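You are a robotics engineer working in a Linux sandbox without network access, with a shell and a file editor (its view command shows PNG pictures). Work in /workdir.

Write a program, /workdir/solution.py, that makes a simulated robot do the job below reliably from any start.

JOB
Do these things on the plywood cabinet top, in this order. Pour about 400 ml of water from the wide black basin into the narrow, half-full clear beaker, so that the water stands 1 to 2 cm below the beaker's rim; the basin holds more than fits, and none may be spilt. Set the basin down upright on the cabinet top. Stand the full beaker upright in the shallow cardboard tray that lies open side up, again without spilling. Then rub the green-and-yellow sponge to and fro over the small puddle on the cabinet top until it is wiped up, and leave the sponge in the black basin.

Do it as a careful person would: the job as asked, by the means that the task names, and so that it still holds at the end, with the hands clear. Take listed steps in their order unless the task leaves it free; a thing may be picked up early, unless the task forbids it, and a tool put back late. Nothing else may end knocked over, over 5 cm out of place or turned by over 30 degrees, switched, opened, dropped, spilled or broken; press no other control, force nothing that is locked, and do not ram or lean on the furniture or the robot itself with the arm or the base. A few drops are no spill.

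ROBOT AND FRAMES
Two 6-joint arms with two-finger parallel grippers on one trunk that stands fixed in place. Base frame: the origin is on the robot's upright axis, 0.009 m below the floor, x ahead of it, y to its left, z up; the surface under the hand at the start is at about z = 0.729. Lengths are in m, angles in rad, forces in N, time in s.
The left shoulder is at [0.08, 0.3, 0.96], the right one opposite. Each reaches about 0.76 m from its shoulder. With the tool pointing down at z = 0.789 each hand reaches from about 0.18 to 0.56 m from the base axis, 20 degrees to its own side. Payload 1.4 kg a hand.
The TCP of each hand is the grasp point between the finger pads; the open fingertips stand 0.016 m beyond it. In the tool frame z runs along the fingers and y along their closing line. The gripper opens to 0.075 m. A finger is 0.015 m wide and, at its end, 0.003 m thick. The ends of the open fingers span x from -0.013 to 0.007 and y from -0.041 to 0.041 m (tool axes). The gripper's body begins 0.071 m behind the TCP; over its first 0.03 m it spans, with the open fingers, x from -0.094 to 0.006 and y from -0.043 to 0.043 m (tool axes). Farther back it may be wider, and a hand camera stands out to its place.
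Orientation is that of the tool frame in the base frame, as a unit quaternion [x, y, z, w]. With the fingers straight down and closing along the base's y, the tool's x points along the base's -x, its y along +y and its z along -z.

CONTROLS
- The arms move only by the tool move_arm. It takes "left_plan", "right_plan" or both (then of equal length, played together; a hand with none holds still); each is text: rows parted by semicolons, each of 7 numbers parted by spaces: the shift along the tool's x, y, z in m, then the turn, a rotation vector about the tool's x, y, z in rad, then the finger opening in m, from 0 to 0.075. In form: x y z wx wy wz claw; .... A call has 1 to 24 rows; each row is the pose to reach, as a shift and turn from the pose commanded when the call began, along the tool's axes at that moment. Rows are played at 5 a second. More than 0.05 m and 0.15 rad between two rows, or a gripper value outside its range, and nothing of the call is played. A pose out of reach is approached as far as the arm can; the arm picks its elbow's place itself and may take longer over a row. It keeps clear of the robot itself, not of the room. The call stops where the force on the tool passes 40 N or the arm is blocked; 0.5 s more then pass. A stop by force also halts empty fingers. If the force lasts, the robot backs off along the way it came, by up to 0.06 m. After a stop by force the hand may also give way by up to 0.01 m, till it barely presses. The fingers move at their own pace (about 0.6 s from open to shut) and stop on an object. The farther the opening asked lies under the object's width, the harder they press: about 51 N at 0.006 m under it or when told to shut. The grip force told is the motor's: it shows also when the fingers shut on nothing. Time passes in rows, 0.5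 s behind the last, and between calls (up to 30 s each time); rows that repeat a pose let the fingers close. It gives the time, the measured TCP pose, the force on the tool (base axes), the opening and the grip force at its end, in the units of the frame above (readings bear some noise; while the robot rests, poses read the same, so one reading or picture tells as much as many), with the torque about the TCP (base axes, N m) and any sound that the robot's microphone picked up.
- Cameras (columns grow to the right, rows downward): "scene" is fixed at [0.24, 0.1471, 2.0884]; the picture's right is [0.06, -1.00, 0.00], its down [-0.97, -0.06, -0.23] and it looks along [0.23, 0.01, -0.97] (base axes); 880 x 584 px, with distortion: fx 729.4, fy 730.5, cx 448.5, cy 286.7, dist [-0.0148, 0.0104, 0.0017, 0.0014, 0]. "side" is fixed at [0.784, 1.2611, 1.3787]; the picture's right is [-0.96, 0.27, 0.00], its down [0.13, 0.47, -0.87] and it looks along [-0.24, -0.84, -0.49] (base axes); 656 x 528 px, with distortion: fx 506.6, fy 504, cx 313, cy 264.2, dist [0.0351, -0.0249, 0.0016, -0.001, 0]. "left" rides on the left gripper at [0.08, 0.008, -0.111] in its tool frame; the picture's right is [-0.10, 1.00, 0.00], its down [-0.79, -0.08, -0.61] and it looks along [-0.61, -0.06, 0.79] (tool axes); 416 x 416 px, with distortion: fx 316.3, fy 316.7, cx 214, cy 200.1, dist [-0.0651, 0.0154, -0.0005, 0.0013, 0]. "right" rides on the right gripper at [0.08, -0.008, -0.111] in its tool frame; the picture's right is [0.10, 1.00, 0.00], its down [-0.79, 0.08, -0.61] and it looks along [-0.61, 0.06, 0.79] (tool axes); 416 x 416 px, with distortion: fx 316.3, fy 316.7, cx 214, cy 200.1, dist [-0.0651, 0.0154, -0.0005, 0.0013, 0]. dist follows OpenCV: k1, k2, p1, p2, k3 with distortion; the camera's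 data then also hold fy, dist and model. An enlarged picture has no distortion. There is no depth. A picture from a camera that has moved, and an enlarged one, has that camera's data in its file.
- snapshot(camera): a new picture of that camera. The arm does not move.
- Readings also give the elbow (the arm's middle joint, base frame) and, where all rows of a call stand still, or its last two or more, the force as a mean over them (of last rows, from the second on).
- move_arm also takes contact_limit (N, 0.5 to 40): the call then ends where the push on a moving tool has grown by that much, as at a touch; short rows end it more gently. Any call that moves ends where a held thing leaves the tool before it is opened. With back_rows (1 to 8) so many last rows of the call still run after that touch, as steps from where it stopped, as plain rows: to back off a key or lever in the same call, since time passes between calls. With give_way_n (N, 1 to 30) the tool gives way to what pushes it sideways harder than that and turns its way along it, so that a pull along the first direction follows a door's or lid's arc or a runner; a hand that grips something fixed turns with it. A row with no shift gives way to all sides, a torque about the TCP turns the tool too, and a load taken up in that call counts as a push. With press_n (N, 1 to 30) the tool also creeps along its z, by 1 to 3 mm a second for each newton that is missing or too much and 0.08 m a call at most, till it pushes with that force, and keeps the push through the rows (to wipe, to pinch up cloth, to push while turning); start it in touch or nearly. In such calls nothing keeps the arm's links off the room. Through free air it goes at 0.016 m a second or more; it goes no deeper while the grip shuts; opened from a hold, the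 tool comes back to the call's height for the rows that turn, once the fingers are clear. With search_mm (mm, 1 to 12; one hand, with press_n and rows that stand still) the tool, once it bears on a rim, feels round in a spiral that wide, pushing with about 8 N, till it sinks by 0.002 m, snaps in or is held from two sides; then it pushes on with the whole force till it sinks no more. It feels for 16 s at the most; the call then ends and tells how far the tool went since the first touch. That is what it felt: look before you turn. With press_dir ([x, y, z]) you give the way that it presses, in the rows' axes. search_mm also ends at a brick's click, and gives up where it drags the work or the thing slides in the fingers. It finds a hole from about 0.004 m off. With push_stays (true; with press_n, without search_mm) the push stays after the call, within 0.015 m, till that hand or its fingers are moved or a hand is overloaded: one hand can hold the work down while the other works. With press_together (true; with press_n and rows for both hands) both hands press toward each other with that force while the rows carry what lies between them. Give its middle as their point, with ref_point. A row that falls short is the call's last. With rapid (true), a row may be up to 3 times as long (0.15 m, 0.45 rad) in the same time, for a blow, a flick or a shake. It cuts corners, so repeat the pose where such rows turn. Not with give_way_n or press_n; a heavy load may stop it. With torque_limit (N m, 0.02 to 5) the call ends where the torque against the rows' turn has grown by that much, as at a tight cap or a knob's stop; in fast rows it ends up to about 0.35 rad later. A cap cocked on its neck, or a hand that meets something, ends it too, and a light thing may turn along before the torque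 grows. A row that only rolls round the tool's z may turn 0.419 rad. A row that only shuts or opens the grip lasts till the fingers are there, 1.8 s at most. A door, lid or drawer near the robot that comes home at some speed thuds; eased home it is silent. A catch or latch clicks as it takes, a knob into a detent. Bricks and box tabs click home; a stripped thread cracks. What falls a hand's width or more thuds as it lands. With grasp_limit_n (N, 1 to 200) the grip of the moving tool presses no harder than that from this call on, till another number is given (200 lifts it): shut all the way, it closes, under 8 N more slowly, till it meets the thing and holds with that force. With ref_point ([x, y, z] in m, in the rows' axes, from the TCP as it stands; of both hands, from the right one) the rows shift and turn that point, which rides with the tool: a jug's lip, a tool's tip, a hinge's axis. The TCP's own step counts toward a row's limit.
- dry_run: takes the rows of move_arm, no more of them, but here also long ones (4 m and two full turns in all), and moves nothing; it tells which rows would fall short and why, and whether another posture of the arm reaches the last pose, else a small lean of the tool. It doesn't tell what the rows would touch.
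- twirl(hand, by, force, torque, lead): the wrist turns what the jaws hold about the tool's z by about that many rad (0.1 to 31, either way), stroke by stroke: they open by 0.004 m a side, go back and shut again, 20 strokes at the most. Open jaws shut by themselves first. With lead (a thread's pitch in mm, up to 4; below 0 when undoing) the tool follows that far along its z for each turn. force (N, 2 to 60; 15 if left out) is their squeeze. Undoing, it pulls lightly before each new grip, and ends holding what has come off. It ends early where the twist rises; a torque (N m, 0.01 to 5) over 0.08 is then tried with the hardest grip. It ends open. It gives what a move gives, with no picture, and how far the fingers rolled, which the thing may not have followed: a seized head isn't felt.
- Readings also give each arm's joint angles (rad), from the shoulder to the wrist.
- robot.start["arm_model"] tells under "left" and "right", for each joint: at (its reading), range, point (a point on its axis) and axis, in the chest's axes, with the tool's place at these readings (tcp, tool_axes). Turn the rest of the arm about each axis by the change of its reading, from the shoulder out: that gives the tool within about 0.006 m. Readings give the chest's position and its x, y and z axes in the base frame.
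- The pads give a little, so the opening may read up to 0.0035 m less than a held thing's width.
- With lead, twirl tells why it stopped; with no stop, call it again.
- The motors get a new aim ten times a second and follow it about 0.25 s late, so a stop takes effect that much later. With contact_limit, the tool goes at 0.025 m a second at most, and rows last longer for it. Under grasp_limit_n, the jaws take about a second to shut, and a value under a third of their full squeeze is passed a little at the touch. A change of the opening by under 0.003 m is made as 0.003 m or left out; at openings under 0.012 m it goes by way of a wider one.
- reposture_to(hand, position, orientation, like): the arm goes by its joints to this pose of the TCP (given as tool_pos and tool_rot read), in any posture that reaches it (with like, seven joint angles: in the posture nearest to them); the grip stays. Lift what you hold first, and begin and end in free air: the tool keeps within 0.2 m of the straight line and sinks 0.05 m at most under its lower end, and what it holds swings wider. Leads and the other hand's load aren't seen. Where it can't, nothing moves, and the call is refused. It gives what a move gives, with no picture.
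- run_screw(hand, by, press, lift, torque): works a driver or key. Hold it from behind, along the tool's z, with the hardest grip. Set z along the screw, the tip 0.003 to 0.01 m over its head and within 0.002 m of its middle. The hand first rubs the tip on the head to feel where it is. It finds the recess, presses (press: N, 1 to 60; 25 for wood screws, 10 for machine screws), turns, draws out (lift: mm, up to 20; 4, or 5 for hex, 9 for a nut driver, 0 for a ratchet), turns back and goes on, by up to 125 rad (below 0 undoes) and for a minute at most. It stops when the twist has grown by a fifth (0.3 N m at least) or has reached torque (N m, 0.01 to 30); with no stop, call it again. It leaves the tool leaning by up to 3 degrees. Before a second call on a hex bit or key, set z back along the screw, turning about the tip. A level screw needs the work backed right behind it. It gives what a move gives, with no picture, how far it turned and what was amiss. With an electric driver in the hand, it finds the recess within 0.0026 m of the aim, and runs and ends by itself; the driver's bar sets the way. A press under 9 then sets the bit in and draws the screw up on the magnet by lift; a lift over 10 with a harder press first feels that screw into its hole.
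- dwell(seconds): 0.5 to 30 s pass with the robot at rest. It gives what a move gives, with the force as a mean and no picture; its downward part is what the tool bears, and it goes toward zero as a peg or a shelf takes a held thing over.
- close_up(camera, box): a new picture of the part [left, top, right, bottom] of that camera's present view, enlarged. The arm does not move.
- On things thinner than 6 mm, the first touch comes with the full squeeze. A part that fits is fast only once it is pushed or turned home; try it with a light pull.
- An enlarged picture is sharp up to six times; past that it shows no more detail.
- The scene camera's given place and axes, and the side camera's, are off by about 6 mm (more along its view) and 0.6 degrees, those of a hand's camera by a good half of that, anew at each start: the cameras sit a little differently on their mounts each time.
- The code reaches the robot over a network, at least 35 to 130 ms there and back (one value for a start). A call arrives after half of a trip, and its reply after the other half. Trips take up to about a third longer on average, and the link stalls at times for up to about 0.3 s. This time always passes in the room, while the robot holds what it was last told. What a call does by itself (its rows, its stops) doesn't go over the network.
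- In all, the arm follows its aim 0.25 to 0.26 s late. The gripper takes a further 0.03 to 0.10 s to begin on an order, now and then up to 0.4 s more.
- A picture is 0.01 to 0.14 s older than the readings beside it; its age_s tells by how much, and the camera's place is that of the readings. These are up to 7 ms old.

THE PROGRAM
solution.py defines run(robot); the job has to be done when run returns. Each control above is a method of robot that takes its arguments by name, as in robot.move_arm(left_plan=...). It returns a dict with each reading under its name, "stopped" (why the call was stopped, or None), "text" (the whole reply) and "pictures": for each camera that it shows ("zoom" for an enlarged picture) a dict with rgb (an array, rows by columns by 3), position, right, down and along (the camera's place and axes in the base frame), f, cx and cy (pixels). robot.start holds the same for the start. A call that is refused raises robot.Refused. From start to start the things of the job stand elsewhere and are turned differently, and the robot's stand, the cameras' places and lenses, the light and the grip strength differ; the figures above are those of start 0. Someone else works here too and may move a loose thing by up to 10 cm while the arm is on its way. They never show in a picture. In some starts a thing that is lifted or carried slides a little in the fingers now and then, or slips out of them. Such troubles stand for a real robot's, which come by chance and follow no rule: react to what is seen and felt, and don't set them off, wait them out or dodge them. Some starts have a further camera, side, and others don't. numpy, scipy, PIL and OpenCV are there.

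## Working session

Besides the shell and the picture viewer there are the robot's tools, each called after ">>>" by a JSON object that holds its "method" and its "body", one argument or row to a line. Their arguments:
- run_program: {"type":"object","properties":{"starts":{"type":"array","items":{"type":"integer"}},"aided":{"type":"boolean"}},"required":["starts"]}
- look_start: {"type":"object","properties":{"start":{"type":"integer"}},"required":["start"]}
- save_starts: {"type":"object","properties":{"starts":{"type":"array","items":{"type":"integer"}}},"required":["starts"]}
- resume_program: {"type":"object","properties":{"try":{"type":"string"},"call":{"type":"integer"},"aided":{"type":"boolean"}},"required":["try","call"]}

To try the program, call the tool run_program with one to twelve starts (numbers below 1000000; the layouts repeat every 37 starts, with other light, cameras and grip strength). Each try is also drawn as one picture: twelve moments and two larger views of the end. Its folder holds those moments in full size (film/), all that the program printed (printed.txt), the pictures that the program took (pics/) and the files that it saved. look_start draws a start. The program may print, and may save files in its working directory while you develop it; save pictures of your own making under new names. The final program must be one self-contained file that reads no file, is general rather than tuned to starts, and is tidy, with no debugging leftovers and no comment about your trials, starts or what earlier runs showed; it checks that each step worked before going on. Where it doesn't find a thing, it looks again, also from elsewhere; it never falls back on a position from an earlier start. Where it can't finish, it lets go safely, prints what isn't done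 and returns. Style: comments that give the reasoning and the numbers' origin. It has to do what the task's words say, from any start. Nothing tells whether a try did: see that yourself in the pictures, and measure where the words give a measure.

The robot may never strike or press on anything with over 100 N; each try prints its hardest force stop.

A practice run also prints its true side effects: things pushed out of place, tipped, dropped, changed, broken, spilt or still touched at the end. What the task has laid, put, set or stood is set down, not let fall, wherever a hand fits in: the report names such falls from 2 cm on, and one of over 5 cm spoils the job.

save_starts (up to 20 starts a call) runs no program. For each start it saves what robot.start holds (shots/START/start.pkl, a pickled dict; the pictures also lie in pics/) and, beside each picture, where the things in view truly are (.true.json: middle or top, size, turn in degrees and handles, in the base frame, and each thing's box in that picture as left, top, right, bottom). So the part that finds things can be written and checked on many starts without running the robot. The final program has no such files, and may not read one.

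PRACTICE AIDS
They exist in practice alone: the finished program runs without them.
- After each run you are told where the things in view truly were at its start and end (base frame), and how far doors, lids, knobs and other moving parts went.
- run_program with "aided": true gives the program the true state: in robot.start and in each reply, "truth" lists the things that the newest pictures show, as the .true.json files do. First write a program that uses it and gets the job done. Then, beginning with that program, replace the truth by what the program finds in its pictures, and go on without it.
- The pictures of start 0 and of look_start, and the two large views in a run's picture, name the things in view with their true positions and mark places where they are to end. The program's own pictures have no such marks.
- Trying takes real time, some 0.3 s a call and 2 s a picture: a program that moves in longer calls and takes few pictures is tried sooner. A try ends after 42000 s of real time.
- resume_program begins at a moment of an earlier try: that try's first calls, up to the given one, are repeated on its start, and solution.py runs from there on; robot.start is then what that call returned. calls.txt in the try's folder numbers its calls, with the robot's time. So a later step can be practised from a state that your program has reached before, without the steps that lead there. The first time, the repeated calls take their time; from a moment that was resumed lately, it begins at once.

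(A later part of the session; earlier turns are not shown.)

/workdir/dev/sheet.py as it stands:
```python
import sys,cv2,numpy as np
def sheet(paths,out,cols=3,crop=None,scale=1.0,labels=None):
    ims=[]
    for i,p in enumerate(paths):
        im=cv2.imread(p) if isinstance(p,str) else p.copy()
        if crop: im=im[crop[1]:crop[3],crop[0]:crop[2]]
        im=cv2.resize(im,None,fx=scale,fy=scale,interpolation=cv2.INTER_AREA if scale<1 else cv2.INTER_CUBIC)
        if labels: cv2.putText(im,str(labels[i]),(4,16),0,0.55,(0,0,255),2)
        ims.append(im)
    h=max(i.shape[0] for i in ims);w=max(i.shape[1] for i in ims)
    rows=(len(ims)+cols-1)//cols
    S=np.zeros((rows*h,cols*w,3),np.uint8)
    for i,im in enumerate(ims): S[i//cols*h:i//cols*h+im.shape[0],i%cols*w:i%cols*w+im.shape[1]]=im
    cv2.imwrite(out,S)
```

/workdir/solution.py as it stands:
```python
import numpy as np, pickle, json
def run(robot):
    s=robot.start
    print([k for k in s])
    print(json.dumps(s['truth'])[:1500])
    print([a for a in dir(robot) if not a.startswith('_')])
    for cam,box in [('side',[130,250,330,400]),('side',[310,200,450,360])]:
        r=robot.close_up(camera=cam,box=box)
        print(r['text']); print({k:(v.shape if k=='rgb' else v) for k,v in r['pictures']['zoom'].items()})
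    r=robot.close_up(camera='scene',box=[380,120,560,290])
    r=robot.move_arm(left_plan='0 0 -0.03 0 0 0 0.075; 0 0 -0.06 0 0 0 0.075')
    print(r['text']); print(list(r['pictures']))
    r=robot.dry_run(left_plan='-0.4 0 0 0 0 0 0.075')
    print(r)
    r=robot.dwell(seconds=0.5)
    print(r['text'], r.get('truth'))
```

```bash
cd /workdir/runs/003_start13 && ls -R . | head -50; cut -c1-420 printed.txt; cat calls.txt; cd /workdir/dev; python3 -c "
from sheet import *
import glob
p=sorted(glob.glob('../runs/003_start13/pics/*zoom*.png'));print(p)
sheet(p,'sh0.png',3,None,0.8)"
```

```text
.:
calls.txt
film
film.png
pics
printed.txt
solution.py

./film:
00_0s.png
01_0s.png
02_0s.png
03_0s.png
04_0s.png
05_0s.png
06_2s.png
07_2s.png
08_2s.png
09_2s.png
10_2s.png
11_2s.png

./pics:
000_left.json
000_left.png
000_right.json
000_right.png
000_scene.json
000_scene.png
000_side.json
000_side.png
001_zoom.json
001_zoom.png
002_zoom.json
002_zoom.png
003_zoom.json
003_zoom.png
['stopped', 'text', 'clock', 'left_tool_pos', 'left_tool_rot', 'left_wrist_force', 'left_wrist_torque', 'left_opening', 'left_grip_force', 'left_joint angles', 'left_elbow', 'right_tool_pos', 'right_tool_rot', 'right_wrist_force', 'right_wrist_torque', 'right_opening', 'right_grip_force', 'right_joint angles', 'right_elbow', 'chest position', 'chest axes', 'truth', 'pictures', 'arm_model']
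[{"name": "black plastic basin", "centre": [0.696, -0.006, 0.768], "size": [0.172, 0.164, 0.107], "yaw": -109.0, "tilt": 0, "foot_top_z": [0.715, 0.822]}, {"name": "milky plastic beaker", "centre": [0.516, -0.105, 0.785], "size": [0.112, 0.112, 0.14], "yaw": -97.0, "tilt": 0, "foot_top_z": [0.715, 0.855]}, {"name": "plywood cabinet top", "top": [0.746, 0.129, 0.715], "size": [1.18, 0.66], "yaw": -97.0}, {"name": "hol
['Refused', 'start']
3.29 times; it has an f, cx and cy of its own
{'position': array([0.682 , 1.2734, 1.17  ]), 'right': array([-0.9884,  0.1521,  0.    ]), 'down': array([ 0.0269,  0.1748, -0.9842]), 'along': array([-0.1497, -0.9728, -0.1769]), 'f': 2387.4, 'cx': 599.9, 'cy': 63.2, 'age_s': 0.023, 'rgb': (527, 656, 3)}
3.28 times; it has an f, cx and cy of its own
{'position': array([0.682 , 1.2734, 1.17  ]), 'right': array([-0.9884,  0.1521,  0.    ]), 'down': array([ 0.0269,  0.1748, -0.9842]), 'along': array([-0.1497, -0.9728, -0.1769]), 'f': 2382.6, 'cx': 108.2, 'cy': 211.7, 'age_s': 0.017, 'rgb': (527, 656, 3)}
clock: 1.2
left_tool_pos: [0.3965, 0.2979, 0.9384]
left_tool_rot: [0.006, 1.0, 0.001, -0.005]
left_wrist_force: [-0.1, 0.6, -2.9]
left_wrist_torque: [0.06, -0.04, -0.02]
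left_opening: 0.0751
left_grip_force: 0.1
left_joint angles: [0.009, 0.436, 0.0, 1.459, 1.257, 1.573, -0.003]
left_elbow: [0.1919, 0.2989, 1.199]
right_tool_pos: [0.3972, -0.3031, 0.8842]
right_tool_rot: [0.001, 1.0, -0.004, 0.001]
right_wrist_force: [-0.6, -0.4, -0.1]
right_wrist_torque: [-0.02, 0.01, -0.01]
right_opening: 0.0751
right_grip_force: 0.0
right_joint angles: [-0.005, 0.468, 0.0, 1.63, 1.044, 1.578, -0.003]
right_elbow: [0.199, -0.3009, 1.196]
left joints allow a turn about the tool's z of: [2.094, -2.094]
chest position: [-0.0, -0.0, 0.9599]
chest axes: [[1.0, 0.0, 0.0], [0.0, 1.0, 0.0], [0.0, 0.0, 1.0]]
[]
{'stopped': None, 'text': 'left hand would fall short: row 1 (row 1: joint 4 at its end (1 is at the shoulder); short by 0.312 m and 0.0 rad; no clear posture reaches the last pose from here)', 'left hand would fall short': 'row 1 (row 1: joint 4 at its end (1 is at the shoulder); short by 0.312 m and 0.0 rad; no clear posture reaches the last pose from here)', 'truth': [{'name': 'black plastic basin', 'centre': [0.6
clock: 2.3
left_tool_pos: [0.3965, 0.2979, 0.9382]
left_tool_rot: [0.006, 1.0, 0.001, -0.005]
left_wrist_force: [-0.2, 0.3, -2.0]
left_mean force: [-0.08, 0.14, -1.98]
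left_wrist_torque: [0.01, 0.0, -0.03]
left_opening: 0.0751
left_grip_force: 0.1
left_joint angles: [0.009, 0.436, 0.0, 1.459, 1.257, 1.573, -0.003]
left_elbow: [0.1919, 0.2989, 1.199]
right_tool_pos: [0.3972, -0.3031, 0.8842]
right_tool_rot: [0.001, 1.0, -0.004, 0.001]
right_wrist_force: [0.6, -0.1, -0.1]
right_mean force: [0.1, -0.13, -0.19]
right_wrist_torque: [0.02, 0.01, 0.01]
right_opening: 0.0751
right_grip_force: 0.1
right_joint angles: [-0.005, 0.468, 0.0, 1.63, 1.044, 1.578, -0.003]
right_elbow: [0.199, -0.3009, 1.196]
chest position: [-0.0, -0.0, 0.9599]
chest axes: [[1.0, 0.0, 0.0], [0.0, 1.0, 0.0], [0.0, 0.0, 1.0]] [{'name': 'black plastic basin', 'centre': [0.696, -0.006, 0.768], 'size': [0.172, 0.164, 0.107], 'yaw': -109.0, 'tilt': 0, 'foot_top_z': [0.715, 0.822]}, {'name': 'milky plastic beaker', 'centre': [0.516, -0.105, 0.785], 'size': [0.112, 0.112, 0.14], 'yaw': -97.0, 'tilt': 0, 'foot_top_z': [0.715, 0.855]}, {'name': 'plywood cabinet top', 'top': [0.746, 0
1 0.1 s close_up
2 0.1 s close_up
3 0.2 s close_up
4 1.2 s move_arm
5 1.2 s dry_run
6 2.3 s dwell
['../runs/003_start13/pics/001_zoom.png', '../runs/003_start13/pics/002_zoom.png', '../runs/003_start13/pics/003_zoom.png']
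```

View /workdir/dev/sh0.png

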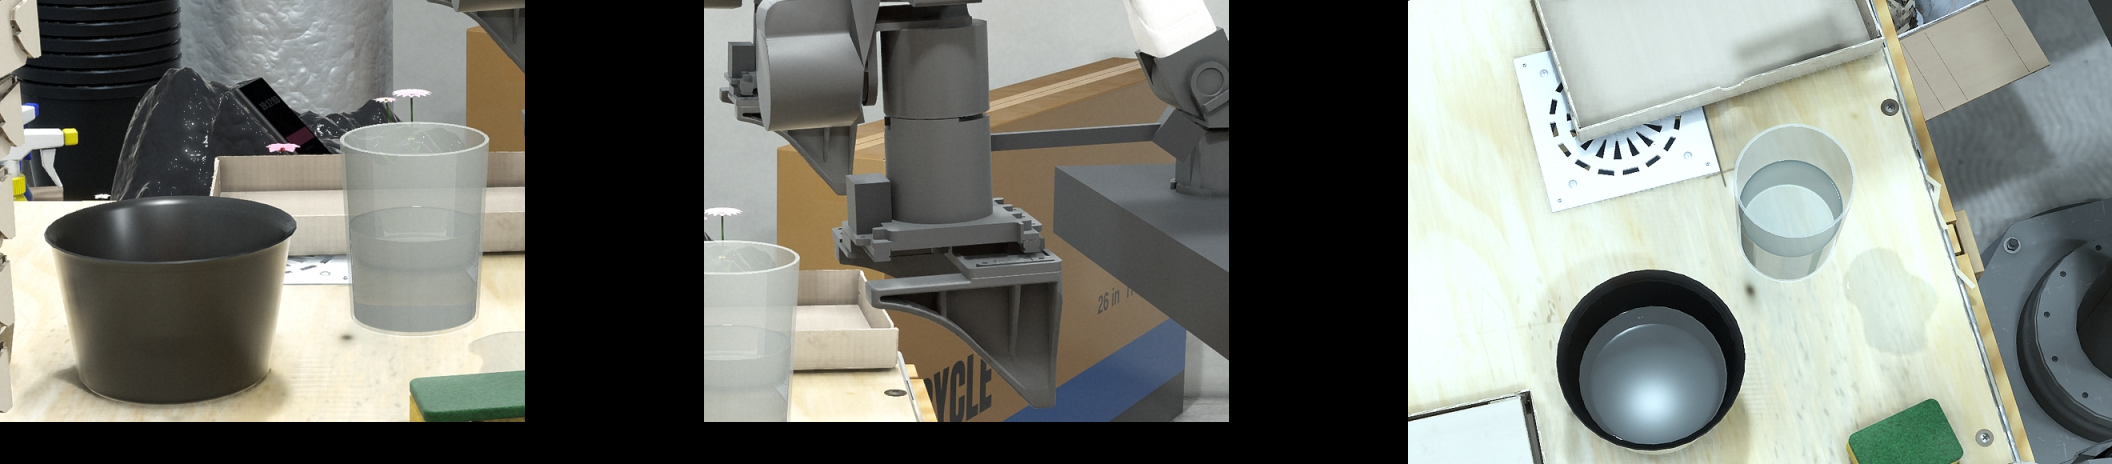

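```bash
cd /workdir/dev && cat > base0.py <<'E'
import numpy as np, cv2, pickle
from scipy.spatial.transform import Rotation as Rot
UP=np.array([0,0,1.])
def unit(v): v=np.asarray(v,float); return v/np.linalg.norm(v)
def turn(v): return cv2.Rodrigues(np.asarray(v,float))[0]
def turn_vec(R): return Rot.from_matrix(R).as_rotvec()
def pose(p,R=np.eye(3)):
    T=np.eye(4);T[:3,:3]=R;T[:3,3]=p;return T
inv=np.linalg.inv
def apply(T,P): return np.asarray(P)@T[:3,:3].T+T[:3,3]
def heading(a): return np.array([np.cos(a),np.sin(a),0.])
DOWN=np.diag([-1.,1,-1])
def tool_axes(az,pitch=0,lean=0,roll=0):
    return turn(UP*az)@turn([lean,0,0])@turn([0,-pitch,0])@DOWN@turn([0,0,roll])
def blend(A,B,s):
    return pose(A[:3,3]+(B[:3,3]-A[:3,3])*s,A[:3,:3]@turn(s*turn_vec(A[:3,:3].T@B[:3,:3])))
class Model:
    def __init__(s,start,side):
        m=start['arm_model'][side]; k=[0,1,3,4,5,6]
        s.at=np.array(m['at'])[k]; s.lo,s.hi=np.array(m['range'])[k].T
        chest=pose(start['chest position'],np.array(start['chest axes']).T)
        s.pt=apply(chest,np.array(m['point'])[k]); s.ax=np.array([unit(a) for a in np.array(m['axis'])[k]])@chest[:3,:3].T
        s.tcp=chest@pose(m['tcp'],Rot.from_matrix(np.array(m['tool_axes']).T).as_matrix())
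    def fk(s,q):
        T=np.eye(4);P=[];A=[]
        for p,a,d in zip(s.pt,s.ax,q-s.at):
            P.append(apply(T,p));A.append(T[:3,:3]@a)
            R=turn(a*d);T=T@pose(p-R@p,R)
        return T@s.tcp,np.array(P),np.array(A)
    def ik(s,G,q=None):
        q=s.at.copy() if q is None else q.copy()
        for i in range(40):
            T,P,A=s.fk(q)
            e=np.r_[G[:3,3]-T[:3,3],0.2*turn_vec(G[:3,:3]@T[:3,:3].T)]
            if np.linalg.norm(e)<5e-4: return q
            J=np.r_[np.cross(A,T[:3,3]-P).T,0.2*A.T]
            d=np.linalg.solve(J.T@J+1e-4*np.eye(6),J.T@e)
            q=np.clip(q+d*min(1,0.4/np.abs(d).max()),s.lo,s.hi)
        return None
class Cam:
    def __init__(s,p):
        s.rgb=p.get('rgb'); R=np.array([p['right'],p['down'],p['along']]).T
        s.T=pose(p['position'],Rot.from_matrix(R).as_matrix())
        s.K=np.array([[p['f'],0,p['cx']],[0,p.get('fy',p['f']),p['cy']],[0,0,1.]]); s.dist=np.array(p.get('dist',[0]*5),float)
    def project(s,P,T=None):
        P=np.asarray(P,float);c=apply(inv(s.T if T is None else T),P)
        x=c[...,0]/c[...,2];y=c[...,1]/c[...,2];r=x*x+y*y;k1,k2,p1,p2,k3=s.dist
        g=1+k1*r+k2*r*r+k3*r**3
        return np.stack([s.K[0,0]*(x*g+2*p1*x*y+p2*(r+2*x*x))+s.K[0,2],s.K[1,1]*(y*g+p1*(r+2*y*y)+2*p2*x*y)+s.K[1,2]],-1)
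    def rays(s,uv):
        n=cv2.undistortPoints(np.asarray(uv,float).reshape(-1,1,2),s.K,s.dist).reshape(-1,2)
        return np.c_[n,np.ones(len(n))]@s.T[:3,:3].T
    def on_plane(s,uv,z):
        d=s.rays(uv);return s.T[:3,3]+d*((z-s.T[2,3])/d[:,2:3])
class Rig:
    def __init__(s,robot):
        s.robot=robot;s.last=robot.start;s.log=[];s.n=0
        s.L=Arm(s,'left');s.R=Arm(s,'right')
        s.note('start',{},robot.start)
    def note(s,name,kw,r,tag=''):
        s.log.append(dict(n=s.n,name=name,tag=tag,kw=kw,r={k:v for k,v in r.items()},state={k:v for k,v in s.last.items() if k not in('pictures','truth','text')},aimL=s.L.aim.copy(),aimR=s.R.aim.copy()))
    def call(s,name,tag='',**kw):
        r=getattr(s.robot,name)(**kw);s.n+=1
        if 'left_tool_pos' in r: s.last=r
        s.note(name,kw,r,tag);return r
    def snap(s,cam,tag=''): return Cam(s.call('snapshot',tag,camera=cam)['pictures'][cam])
    def zoom(s,cam,box,tag=''): return Cam(s.call('close_up',tag,camera=cam,box=[int(b) for b in box])['pictures']['zoom'])
    def save(s): pickle.dump(s.log,open('log.pkl','wb'))
class Arm:
    def __init__(s,rig,side):
        s.rig=rig;s.side=side;st=rig.robot.start
        if 'arm_model' in st: s.model=Model(st,side)
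        s.aim=s.now();s.claw=0.075
        sg=1 if side=='left' else -1
        s.mount=pose([0.08,0.008*sg,-0.111],Rot.from_matrix(np.array([[-.1*sg,1,0],[-.79,-.08*sg,-.61],[-.61,-.06*sg,.79]]).T).as_matrix())
        if side in st.get('pictures',{}): s.mount=inv(s.now())@Cam(st['pictures'][side]).T
    def read(s,k): return np.array(s.rig.last[f'{s.side}_{k}'])
    def now(s): return pose(s.read('tool_pos'),Rot.from_quat(s.read('tool_rot')).as_matrix())
    def play(s,poses,**kw):
        for i in range(0,len(poses),24):
            rows=[]
            for T in poses[i:i+24]:
                D=inv(s.aim)@T
                rows.append(' '.join('%.5f'%v for v in [*D[:3,3],*turn_vec(D[:3,:3]),s.claw]))
            s.aim=T
            r=s.rig.call('move_arm',**{s.side+'_plan':'; '.join(rows)},**kw)
            if r['stopped']:
                print('STOP',s.rig.n,r['stopped']);s.aim=s.now();return r
        return r
    def go(s,*goals,step=0.04,spin=0.12,ease=False,**kw):
        A=s.aim;out=[]
        for B in goals:
            n=max(np.linalg.norm(B[:3,3]-A[:3,3])/step,np.linalg.norm(turn_vec(A[:3,:3].T@B[:3,:3]))/spin)
            n=max(1,int(np.ceil(n*(1.57 if ease else 1))))
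            out+=[blend(A,B,(1-np.cos(np.pi*(i+1)/n))/2 if ease else (i+1)/n) for i in range(n)];A=B
        return s.play(out,**kw)
    def settle(s,G,n=2):
        for i in range(n):
            s.aim=s.now();s.go(G,step=0.01,spin=0.03)
    def grip(s,w,**kw):
        s.claw=w;return s.play([s.aim]*2,**kw)
    def show(s,tag=''):
        T=s.now();print(s.rig.n,tag,'t=%.1f'%s.rig.last['clock'],'p',T[:3,3].round(4),'dp',((T[:3,3]-s.aim[:3,3])*1e3).round(1),'dr',np.degrees(turn_vec(T[:3,:3]@s.aim[:3,:3].T)).round(1),'F',s.read('wrist_force'),'M',s.read('wrist_torque'),'o',s.read('opening'),s.read('grip_force'))
def truth(r,name):
    for t in r.get('truth',[]):
        if name in t['name']: return t
def box_of(cam,P,pad=4):
    uv=cam.project(P);h,w=cam.rgb.shape[:2]
    return [max(0,uv[:,0].min()-pad),max(0,uv[:,1].min()-pad),min(w,uv[:,0].max()+pad),min(h,uv[:,1].max()+pad)]
def ring(c,r,n=36):
    a=np.arange(n)*2*np.pi/n;return np.asarray(c)+r*np.c_[np.cos(a),np.sin(a),0*a]
E
cat > e1.py <<'E'
def run(robot):
    g=Rig(robot);st=robot.start;L,R=g.L,g.R
    B=np.array(truth(st,'basin')['centre']);K=np.array(truth(st,'beaker')['centre'])
    sc=Cam(st['pictures']['scene']);sd=Cam(st['pictures']['side'])
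    rad=np.radians
    try:
        for A,sg in((L,1),(R,-1)):
            A.go(pose([0.33,0.42*sg,1.0],tool_axes(rad(20*sg),rad(25))));A.show('park')
        g.snap('scene')
        g.zoom('scene',box_of(sc,ring(B,0.1)),'basin');g.zoom('scene',box_of(sc,ring(K,0.08)),'beaker')
        g.zoom('side',box_of(sd,np.r_[ring(B+[0,0,.06],0.1),ring(B-[0,0,.06],0.1)]),'basin');g.zoom('side',box_of(sd,np.r_[ring(K+[0,0,.08],0.07),ring(K-[0,0,.08],0.07)]),'beaker')
        for c in ([0.55,0.15,0.72],[0.55,-0.2,0.72],[0.8,0,0.72]): g.zoom('scene',box_of(sc,ring(c,0.22)),'map')
        for A,sg in((L,1),(R,-1)):
            for p,az,pi,le,ro in [([0.45,0.2,1.0],-15,20,0,0),([0.45,0.1,0.98],-30,0,0,0),([0.5,0.1,1.0],-25,10,0,90),([0.5,0.15,1.0],-25,10,0,-90),([0.6,0.1,1.02],-20,40,0,90),([0.4,0.2,1.0],-25,15,-30,0),([0.45,0.2,1.0],-15,20,0,0)]:
                G=pose(np.array(p)*[1,sg,1],tool_axes(rad(az*sg),rad(pi),rad(le*sg),rad(ro*sg)))
                A.go(G);A.show();g.snap(A.side,'cal')
            A.go(pose([0.33,0.42*sg,1.0],tool_axes(rad(20*sg),rad(25))))
    finally: g.save()
E
cat base0.py e1.py > ../solution.py
```

```text
(no output)
```

>>> {"method": "run_program", "body": {
  "starts": [19],
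  "aided": true
}}

```text
start 19: the program ran to its end; ended at 37 s after 44 calls; force stops 0; side effects: sponge was laid on the spill, not wiped over it; picture: runs/004_start19/film.png
truly, at the start (base frame, m): black plastic basin middle [0.686, 0.126, 0.781], turned -115.0 degrees; milky plastic beaker middle [0.529, -0.079, 0.797], turned 28.0 degrees; plywood cabinet top top [0.728, 0.196, 0.727], turned -90.0 degrees; hollow top [0.595, -0.356, 0.731], turned -15.0 degrees; sponge middle [0.447, 0.178, 0.744]; left side wall middle [0.483, -0.327, 0.747], turned to 82.4 degrees (shut 90.0, open 0.0); near end wall middle [0.352, 0.364, 0.738], turned to -8.5 degrees (shut 90.0, open 0.0); near left corner tab middle [0.362, 0.238, 0.738], turned to 0.0 degrees (shut 92.0, open 0.0); near end wall middle [0.351, 0.361, 0.733], turned to 0.0 degrees (shut 90.0, open 0.0); near left corner tab middle [0.363, 0.236, 0.733], turned to -0.0 degrees (shut 92.0, open 0.0); near end wall middle [0.352, 0.362, 0.731], turned to 0.0 degrees (shut 90.0, open 0.0); near left corner tab middle [0.361, 0.236, 0.731], turned to -0.0 degrees (shut 92.0, open 0.0); near left corner tab middle [0.358, 0.239, 0.728], turned to 0.0 degrees (shut 92.0, open 0.0); near end wall middle [0.349, 0.365, 0.728], turned to 0.0 degrees (shut 90.0, open 0.0); left side wall middle [0.528, 0.246, 0.738], turned to -8.5 degrees (shut 90.0, open 0.0); flat tray blank middle [0.521, 0.373, 0.735], turned 93.0 degrees
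truly, at the end (base frame, m): black plastic basin middle [0.686, 0.126, 0.781], turned -115.0 degrees; milky plastic beaker middle [0.529, -0.079, 0.797], turned 28.0 degrees; plywood cabinet top top [0.728, 0.196, 0.727], turned -90.0 degrees; hollow top [0.595, -0.356, 0.731], turned -15.0 degrees; sponge middle [0.447, 0.178, 0.744]; near left corner tab middle [0.718, 0.442, 1.08], turned to 89.2 degrees (shut 92.0, open 0.0); near left corner tab middle [0.709, 0.445, 1.038], turned to 89.2 degrees (shut 92.0, open 0.0); near left corner tab middle [0.716, 0.453, 0.997], turned to 89.2 degrees (shut 92.0, open 0.0); left side wall middle [0.875, 0.405, 1.08], turned to 84.4 degrees (shut 90.0, open 0.0); near left corner tab middle [0.719, 0.468, 0.957], turned to 89.2 degrees (shut 92.0, open 0.0); right side wall middle [0.876, 0.412, 1.077], turned to 89.5 degrees (shut 90.0, open 0.0); left side wall middle [0.866, 0.41, 1.038], turned to 82.4 degrees (shut 90.0, open 0.0); right side wall middle [0.867, 0.417, 1.036], turned to 89.5 degrees (shut 90.0, open 0.0); near end wall middle [0.736, 0.543, 1.08], turned to 89.2 degrees (shut 90.0, open 0.0); near end wall middle [0.743, 0.542, 1.077], turned to 89.5 degrees (shut 90.0, open 0.0); near left corner tab middle [0.72, 0.471, 0.915], turned to 89.2 degrees (shut 92.0, open 0.0)
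truly, parts that move: left side wall turns from 90 (shut) to 0 (open) degrees: 82.4 at the start, 82.4 to 82.4 on the way, 82.4 at the end; near end wall turns from 90 (shut) to 0 (open) degrees: -8.5 at the start, -8.5 to -8.5 on the way, -8.5 at the end; near left corner tab turns from 92 (shut) to 0 (open) degrees: 0 at the start, 0 to 0 on the way, 0 at the end; near end wall turns from 90 (shut) to 0 (open) degrees: 0 at the start, 0 to 0 on the way, 0 at the end; near left corner tab turns from 92 (shut) to 0 (open) degrees: -0 at the start, -0 to -0 on the way, -0 at the end; near end wall turns from 90 (shut) to 0 (open) degrees: 0 at the start, 0 to 0 on the way, 0 at the end; near left corner tab turns from 92 (shut) to 0 (open) degrees: -0 at the start, -0 to -0 on the way, -0 at the end; near left corner tab turns from 92 (shut) to 0 (open) degrees: 0 at the start, 0 to 0 on the way, 0 at the end
1 park t=1.6 p [0.3311 0.4216 0.9966] dp [ 1.1  1.6 -3.4] dr [0.3 0.3 0.7] F [4.  2.1 3.5] M [0.04 0.13 0.06] o 0.0751 0.1
2 park t=3.2 p [ 0.3307 -0.4186  0.9991] dp [ 0.7  1.4 -0.9] dr [-0.4  0.3 -0.4] F [ 3.8 -0.8  2.2] M [-0.03 -0.01 -0.04] o 0.0751 0.0
11  t=6.2 p [0.4456 0.2019 1.0006] dp [-4.4  1.9  0.6] dr [-0.  -0.3  0.4] F [-6.9  2.1 -5. ] M [-0.03 -0.04 -0.1 ] o 0.0751 0.1
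13  t=7.5 p [0.4487 0.1285 0.993 ] dp [-1.3 28.5 13. ] dr [-3.1 -6.8  4.8] F [ 5.7 -2.6  4.4] M [0.05 0.05 0.08] o 0.0751 0.0
15  t=11.1 p [0.4966 0.1356 1.0061] dp [-3.4 35.6  6.1] dr [-2.  -5.5  4.7] F [ 9.  -4.7  3.3] M [0.04 0.02 0.07] o 0.0751 0.0
18  t=13.9 p [0.494  0.1415 1.0062] dp [-6.  -8.5  6.2] dr [-32.   10.7 148.6] F [ 5.3 -2.1  1.3] M [-0.01  0.01  0.01] o 0.0751 0.0
21  t=15.6 p [0.4938 0.1405 1.006 ] dp [-106.2   40.5  -14. ] dr [ 22.6  16.8 -29. ] F [ 3.1 -1.7  0.9] M [0.02 0.06 0.  ] o 0.0751 0.2
23  t=17.3 p [0.4624 0.1817 1.0312] dp [ 62.4 -18.3  31.2] dr [ 32.7 -31.4 -93.9] F [-8.8  2.8 -6. ] M [-0.01 -0.1  -0.03] o 0.0751 0.0
25  t=19.0 p [0.4601 0.1369 1.0264] dp [ 10.1 -63.1  26.4] dr [ 33.2 -30.1 -93.4] F [ 5.4 -1.2  3.1] M [ 0.11  0.07 -0.01] o 0.0751 0.1
28  t=22.8 p [ 0.4483 -0.2022  1.0032] dp [-1.7 -2.2  3.2] dr [-0.  -0.2 -0.1] F [-7.6 -2.8 -3.5] M [ 0.02 -0.01 -0.02] o 0.0751 0.0
30  t=24.1 p [ 0.447  -0.1323  0.9902] dp [ -3.  -32.3  10.2] dr [ 2.6 -6.2 -5. ] F [-1.9 -1.7 -1.2] M [ 0.04  0.04 -0.02] o 0.0751 0.1
32  t=27.4 p [ 0.497  -0.1372  1.0057] dp [ -3.  -37.2   5.7] dr [ 2.  -5.6 -5. ] F [5.6 3.  3.4] M [ 0.01  0.1  -0.05] o 0.0751 0.1
35  t=30.1 p [ 0.4944 -0.1442  1.0056] dp [-5.6  5.8  5.6] dr [  32.3   10.7 -148.4] F [4.1 1.6 2. ] M [-0.01 -0.01 -0.06] o 0.0751 0.1
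38  t=31.8 p [ 0.4939 -0.1429  1.0057] dp [-106.1  -42.9  -14.3] dr [-22.5  16.4  29.1] F [4.5 1.4 2. ] M [ 0.04  0.04 -0.01] o 0.0751 0.0
40  t=33.4 p [ 0.4603 -0.1856  1.0317] dp [60.3 14.4 31.7] dr [-32.8 -31.1  93. ] F [2.3 0.7 1.6] M [0.03 0.08 0.07] o 0.0751 0.1
42  t=35.2 p [ 0.4582 -0.1383  1.027 ] dp [ 8.2 61.7 27. ] dr [-33.1 -29.9  92.8] F [4.2 0.5 2.2] M [-0.06  0.05  0.  ] o 0.0751 0.1
```

```bash
cd /workdir/dev; ls ../runs/004_start19; python3 -c "
from sheet import *
import pickle
log=pickle.load(open('../runs/004_start19/log.pkl','rb'))
for e in log:
    if e['n'] in (13,17): print({k:v for k,v in e['r'].items() if k not in('truth','pictures','text') and 'right' not in k})
z=[list(e['r']['pictures'].values())[0]['rgb'][...,::-1] for e in log if e['tag'] in('basin','beaker')]
sheet(z,'sh0.png',2,None,0.9)
z=[list(e['r']['pictures'].values())[0]['rgb'][...,::-1] for e in log if e['tag'] in('cal',)]
sheet([z[i] for i in (0,1,2,3,7,8,9,10)],'sh1.png',4,None,1)"
```

```text
calls.txt
film
film.png
log.pkl
pics
printed.txt
solution.py
{'stopped': None, 'clock': 7.5, 'left_tool_pos': [0.4487, 0.1285, 0.993], 'left_tool_rot': [0.218, 0.974, -0.011, 0.064], 'left_wrist_force': [5.7, -2.6, 4.4], 'left_wrist_torque': [0.05, 0.05, 0.08], 'left_opening': 0.0751, 'left_grip_force': 0.0, 'left_joint angles': [0.419, 0.745, 0.0, 0.733, 1.536, 1.574, -0.021], 'left_elbow': [0.2421, 0.219, 1.154], 'left hand out of reach, approached as far as the arm can': 'row 3 (row 3: joint 4 at its end (1 is at the shoulder); short by 0.006 m and 0.035 rad)', "left joints allow a turn about the tool's z of": [2.094, -2.094], 'chest position': [0.0, -0.0, 0.96], 'chest axes': [[1.0, 0.0, 0.0], [0.0, 1.0, 0.0], [0.0, 0.0, 1.0]]}
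{'stopped': None, 'clock': 13.1, 'left_tool_pos': [0.4949, 0.1419, 1.0064], 'left_tool_rot': [0.937, 0.321, 0.108, 0.086], 'left_wrist_force': [2.5, -1.3, 0.2], 'left_wrist_torque': [-0.03, 0.02, 0.02], 'left_opening': 0.0751, 'left_grip_force': 0.0, 'left_joint angles': [0.443, 0.412, 0.0, 1.283, 1.169, 1.599, -2.042], 'left_elbow': [0.1738, 0.2459, 1.2019], 'left hand out of reach, approached as far as the arm can': 'row 6 (row 6: joint 6 at its end (1 is at the shoulder); short by 0.005 m and 0.14 rad)', "left joints allow a turn about the tool's z of": [0.0, -4.189], 'chest position': [0.0, -0.0, 0.96], 'chest axes': [[1.0, 0.0, 0.0], [0.0, 1.0, 0.0], [0.0, 0.0, 1.0]]}
```

View /workdir/dev/sh0.png

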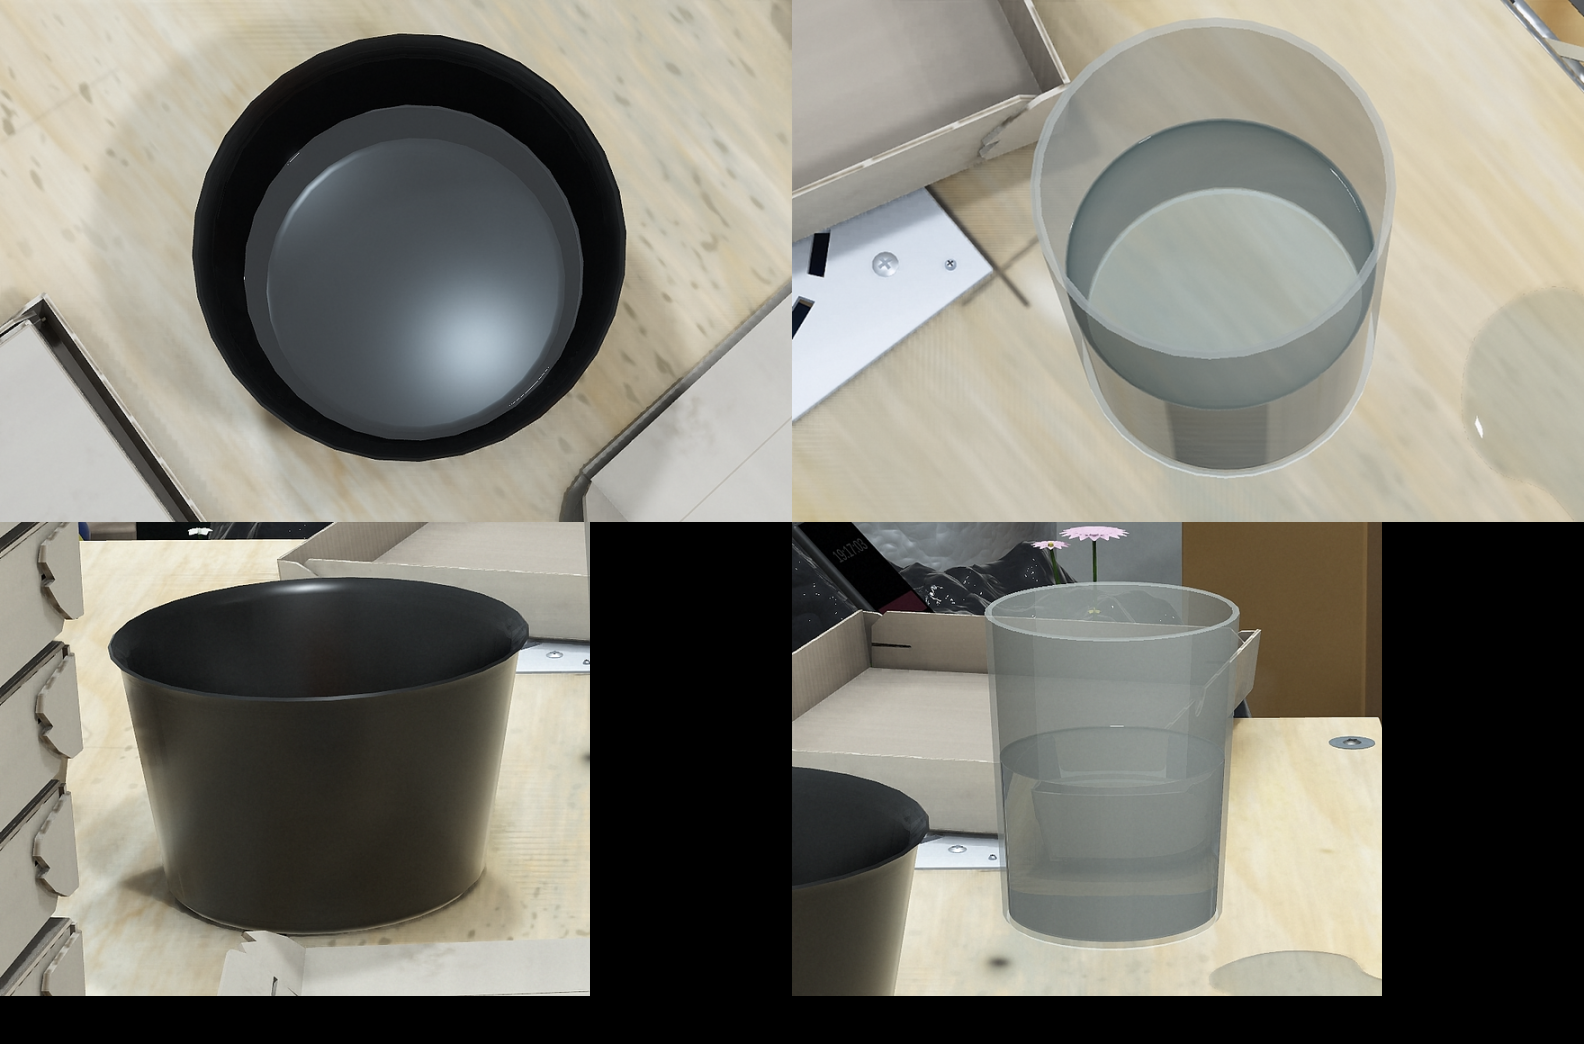

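View /workdir/dev/sh1.png

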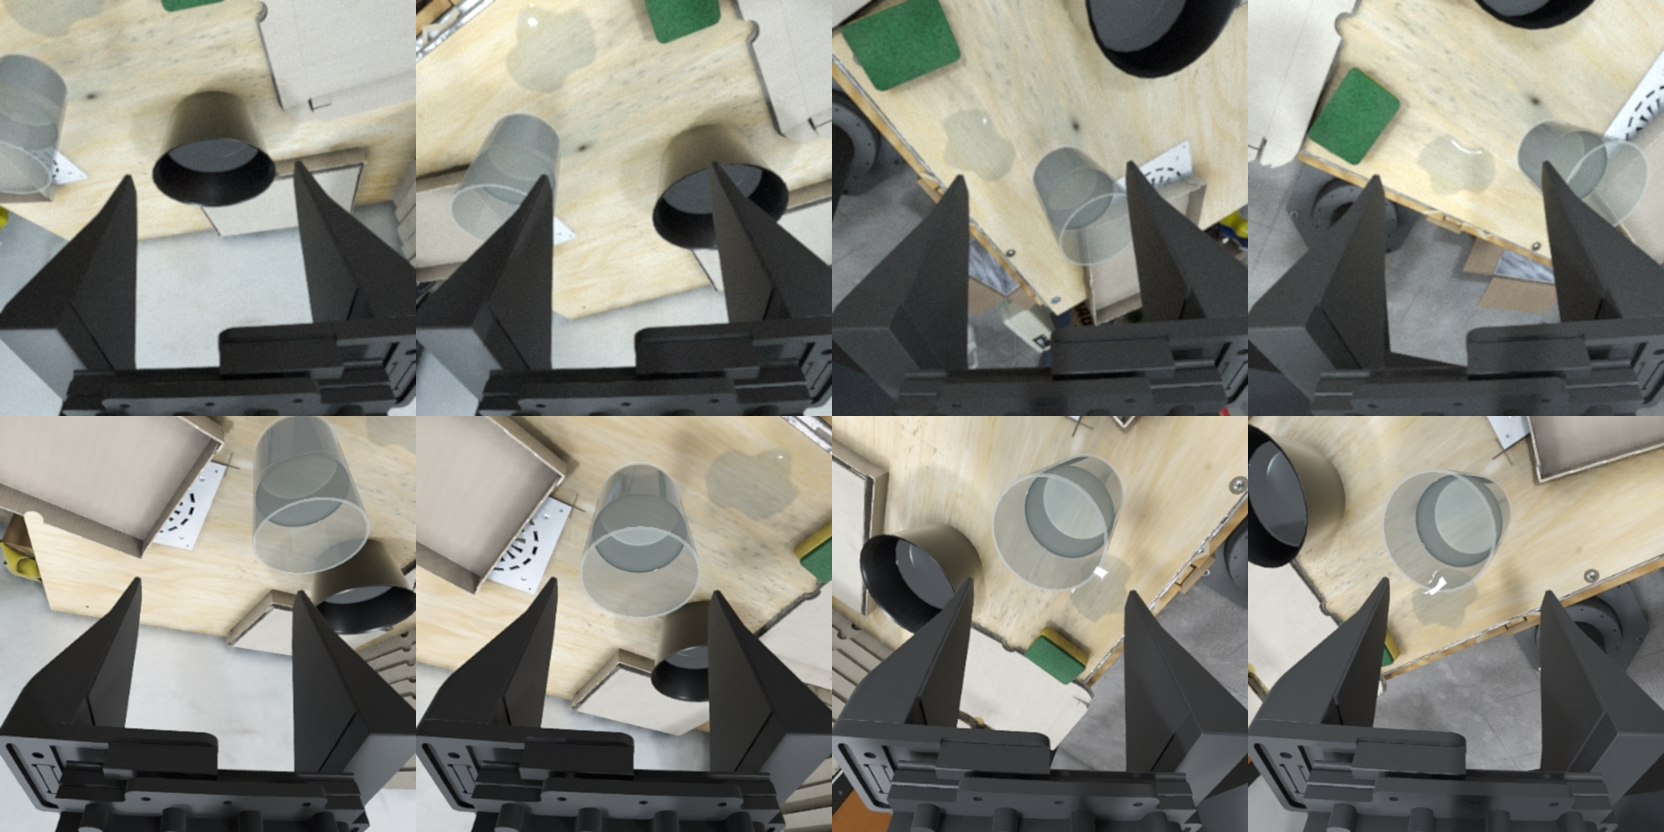

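```bash
cd /workdir/dev; cat > loc0.py <<'E'
from base0 import *
import sys,time
X0,X1,Y0,Y1=0.25,1.05,-0.55,0.55
def ortho(cam,z,res,T=None,win=(X0,X1,Y0,Y1)):
    xs=np.arange(win[0],win[1],res);ys=np.arange(win[2],win[3],res)
    P=np.stack([*np.meshgrid(xs,ys,indexing='ij'),np.full((len(xs),len(ys)),z)],-1)
    T=cam.T if T is None else T
    uv=cam.project(P,T).astype(np.float32)
    c=apply(inv(T),P)
    h,w=cam.rgb.shape[:2]
    ok=(c[...,2]>0.02)&(np.hypot(c[...,0],c[...,1])<1.2*c[...,2])&(uv[...,0]>0)&(uv[...,0]<w-1)&(uv[...,1]>0)&(uv[...,1]<h-1)
    im=cv2.remap(cam.rgb,uv[...,0],uv[...,1],cv2.INTER_LINEAR)
    im[~ok]=0
    return im,ok,uv
def feat(im):
    g=np.log(im.astype(np.float32)+20)@np.array([0.2,0.3,0.5],np.float32)
    d=cv2.GaussianBlur(g,(0,0),1.0)-cv2.GaussianBlur(g,(0,0),4)
    return np.tanh(d/0.03)
def localize(cam,mp,mok,z,res,hand=True,verbose=False):
    T=cam.T.copy();fm=feat(mp)
    for srch,thr in ((30,3.0),(6,1.5),(3,1.0)):
        im,ok,uv=ortho(cam,z,res,T);f=feat(im);h=14
        obj=[];img=[]
        for i in range(h+srch,f.shape[0]-h-srch,12):
            for j in range(h+srch,f.shape[1]-h-srch,12):
                if not ok[i-h:i+h+1,j-h:j+h+1].all() or not mok[i,j]: continue
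                if np.hypot(X0+i*res-T[0,3],Y0+j*res-T[1,3])>2.2*(T[2,3]-z): continue
                if im[i-h:i+h+1,j-h:j+h+1].max(-1).min()<70: continue
                r=cv2.matchTemplate(fm[i-h-srch:i+h+srch+1,j-h-srch:j+h+srch+1],f[i-h:i+h+1,j-h:j+h+1],cv2.TM_CCOEFF_NORMED)
                a,b=np.unravel_index(r.argmax(),r.shape)
                if r[a,b]<0.5 or min(a,b)==0 or max(a,b)==2*srch: continue
                da=(r[a-1,b]-r[a+1,b])/(2*(r[a-1,b]+r[a+1,b]-2*r[a,b]));db=(r[a,b-1]-r[a,b+1])/(2*(r[a,b-1]+r[a,b+1]-2*r[a,b]))
                obj.append([X0+(i+a+da-srch)*res,Y0+(j+b+db-srch)*res,z]);img.append(uv[i,j])
        if len(obj)<8: return None,0
        obj=np.array(obj);img=np.array(img,float);Ti=inv(T)
        okk,rv,tv,inl=cv2.solvePnPRansac(obj,img,cam.K,cam.dist,turn_vec(Ti[:3,:3]).reshape(3,1),Ti[:3,3].reshape(3,1).copy(),True,300,thr)
        if not okk: return None,0
        T=inv(pose(tv.ravel(),turn(rv.ravel())))
        e=np.linalg.norm(cam.project(obj,T)-img,axis=1)[inl.ravel()]
        if verbose: print('   ',len(obj),len(inl),e.mean().round(2))
    return T,len(inl)
def pic(e): return Cam(list(e['r']['pictures'].values())[0])
def build_map(log,z,res):
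    mp=None
    for e in log:
        if e['tag']=='map':
            c=pic(e);c.rgb=cv2.GaussianBlur(c.rgb,(0,0),0.7);im,ok,_=ortho(c,z,res)
            if mp is None: mp,mok=im,ok
            else: mp[ok&~mok]=im[ok&~mok];mok|=ok
    return mp,mok
if __name__=='__main__':
    np.set_printoptions(suppress=True,linewidth=200)
    log=pickle.load(open(sys.argv[1]+'/log.pkl','rb'))
    z=truth(log[0]['r'],'plywood')['top'][2];res=0.0015
    mp,mok=build_map(log,z,res)
    cv2.imwrite('sh0.png',np.hstack([mp[::-1,::-1,::-1],np.repeat((feat(mp)*127+128).astype(np.uint8)[::-1,::-1,None],3,2)]))
    for e in log:
        if e['tag']=='cal':
            c=pic(e);side=e['kw']['camera'];t=time.time();T,n=localize(c,mp,mok,z,res)
            st=e['state'];tool=pose(st[side+'_tool_pos'],Rot.from_quat(st[side+'_tool_rot']).as_matrix())
            if T is None: print('fail');continue
            tt=T@inv(c.T)@tool
            print(side,n,'q',np.array(st[side+'_joint angles'])[[0,1,3,4,5,6]].round(2),'dcam',((T[:3,3]-c.T[:3,3])*1e3).round(0),'dtcp',((tt[:3,3]-tool[:3,3])*1e3).round(0),'drW',np.degrees(turn_vec(T[:3,:3]@c.T[:3,:3].T)).round(1),'drT',np.degrees(turn_vec(tool[:3,:3].T@tt[:3,:3])).round(1))
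E
python3 loc0.py ../runs/004_start19
```

```text
left 5 q [ 0.25  0.33  1.36  1.1   1.57 -0.  ] dcam [14.  7.  3.] dtcp [15.  6.  6.] drW [-1.3 -1.   0.4] drT [ 0.8 -1.3 -0.7]
left 15 q [ 0.42  0.74  0.73  1.54  1.57 -0.02] dcam [-13.   2.   3.] dtcp [-8.  3.  7.] drW [-0.7 -2.4  1.7] drT [-0.6 -2.4 -1.6]
left 13 q [ 0.47  0.54  1.06  1.26  1.61 -1.46] dcam [-14.  79. -61.] dtcp [ -7.  57. -39.] drW [-13.2  -2.4   1.4] drT [ -6.9 -10.7  -4.5]
left 31 q [ 0.44  0.41  1.29  1.17  1.6  -2.05] dcam [ -83. -115.   28.] dtcp [-55. -81.  13.] drW [ 15.2 -12.2   0.6] drT [ 4.3 18.5  4.4]
left 19 q [ 0.45  0.41  1.29  1.17  1.6  -2.05] dcam [-19.  -2.  10.] dtcp [-10.  -3.   8.] drW [ 0.1 -3.3  1.3] drT [-1.8  3.  -0.9]
left 13 q [ 0.42  0.5   1.01  1.52  1.63 -1.66] dcam [-10.  16.  -5.] dtcp [-4. 10. -3.] drW [-2.6 -2.3  1.3] drT [-3.2 -1.  -1.7]
left 12 q [ 0.46  0.05  1.77  0.69  1.5  -1.6 ] dcam [-19.  -9.  16.] dtcp [-12.  -9.  16.] drW [-0.1 -2.2  1.8] drT [-2.   1.8 -0.8]
right 16 q [ 0.25  0.34  1.33  1.12  1.57 -0.01] dcam [-14.  13. -17.] dtcp [-6. 11. -5.] drW [ 2.5 -5.  -2.7] drT [-0.2 -5.5  2.9]
right 11 q [ 0.41  0.74  0.75  1.53  1.58 -0.02] dcam [-9.  1.  0.] dtcp [-2.  2.  7.] drW [ 2.8 -3.  -2.3] drT [-1.  -3.9  2.4]
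right 10 q [ 0.46  0.54  1.06  1.26  1.61 -1.46] dcam [-54.  77.  51.] dtcp [-34.  64.  43.] drW [-6.8 -8.3 -2.5] drT [ 5.5  9.5 -0.1]
right 12 q [ 0.44  0.4   1.31  1.16  1.6  -2.05] dcam [-23.  -9.  -5.] dtcp [-12.   3.  -2.] drW [ 5.1 -3.7 -3.8] drT [5.6 0.8 4.6]
right 9 q [ 0.44  0.4   1.31  1.16  1.6  -2.05] dcam [-18.  10.   8.] dtcp [-8. 16.  9.] drW [ 2.3 -3.9 -2.4] drT [3.8 2.3 2.5]
right 11 q [ 0.41  0.48  1.03  1.52  1.63 -1.66] dcam [  2. -10. -12.] dtcp [ 8.  1. -7.] drW [ 4.6 -1.4 -2.5] drT [ 3.2 -3.1  3.1]
fail
```

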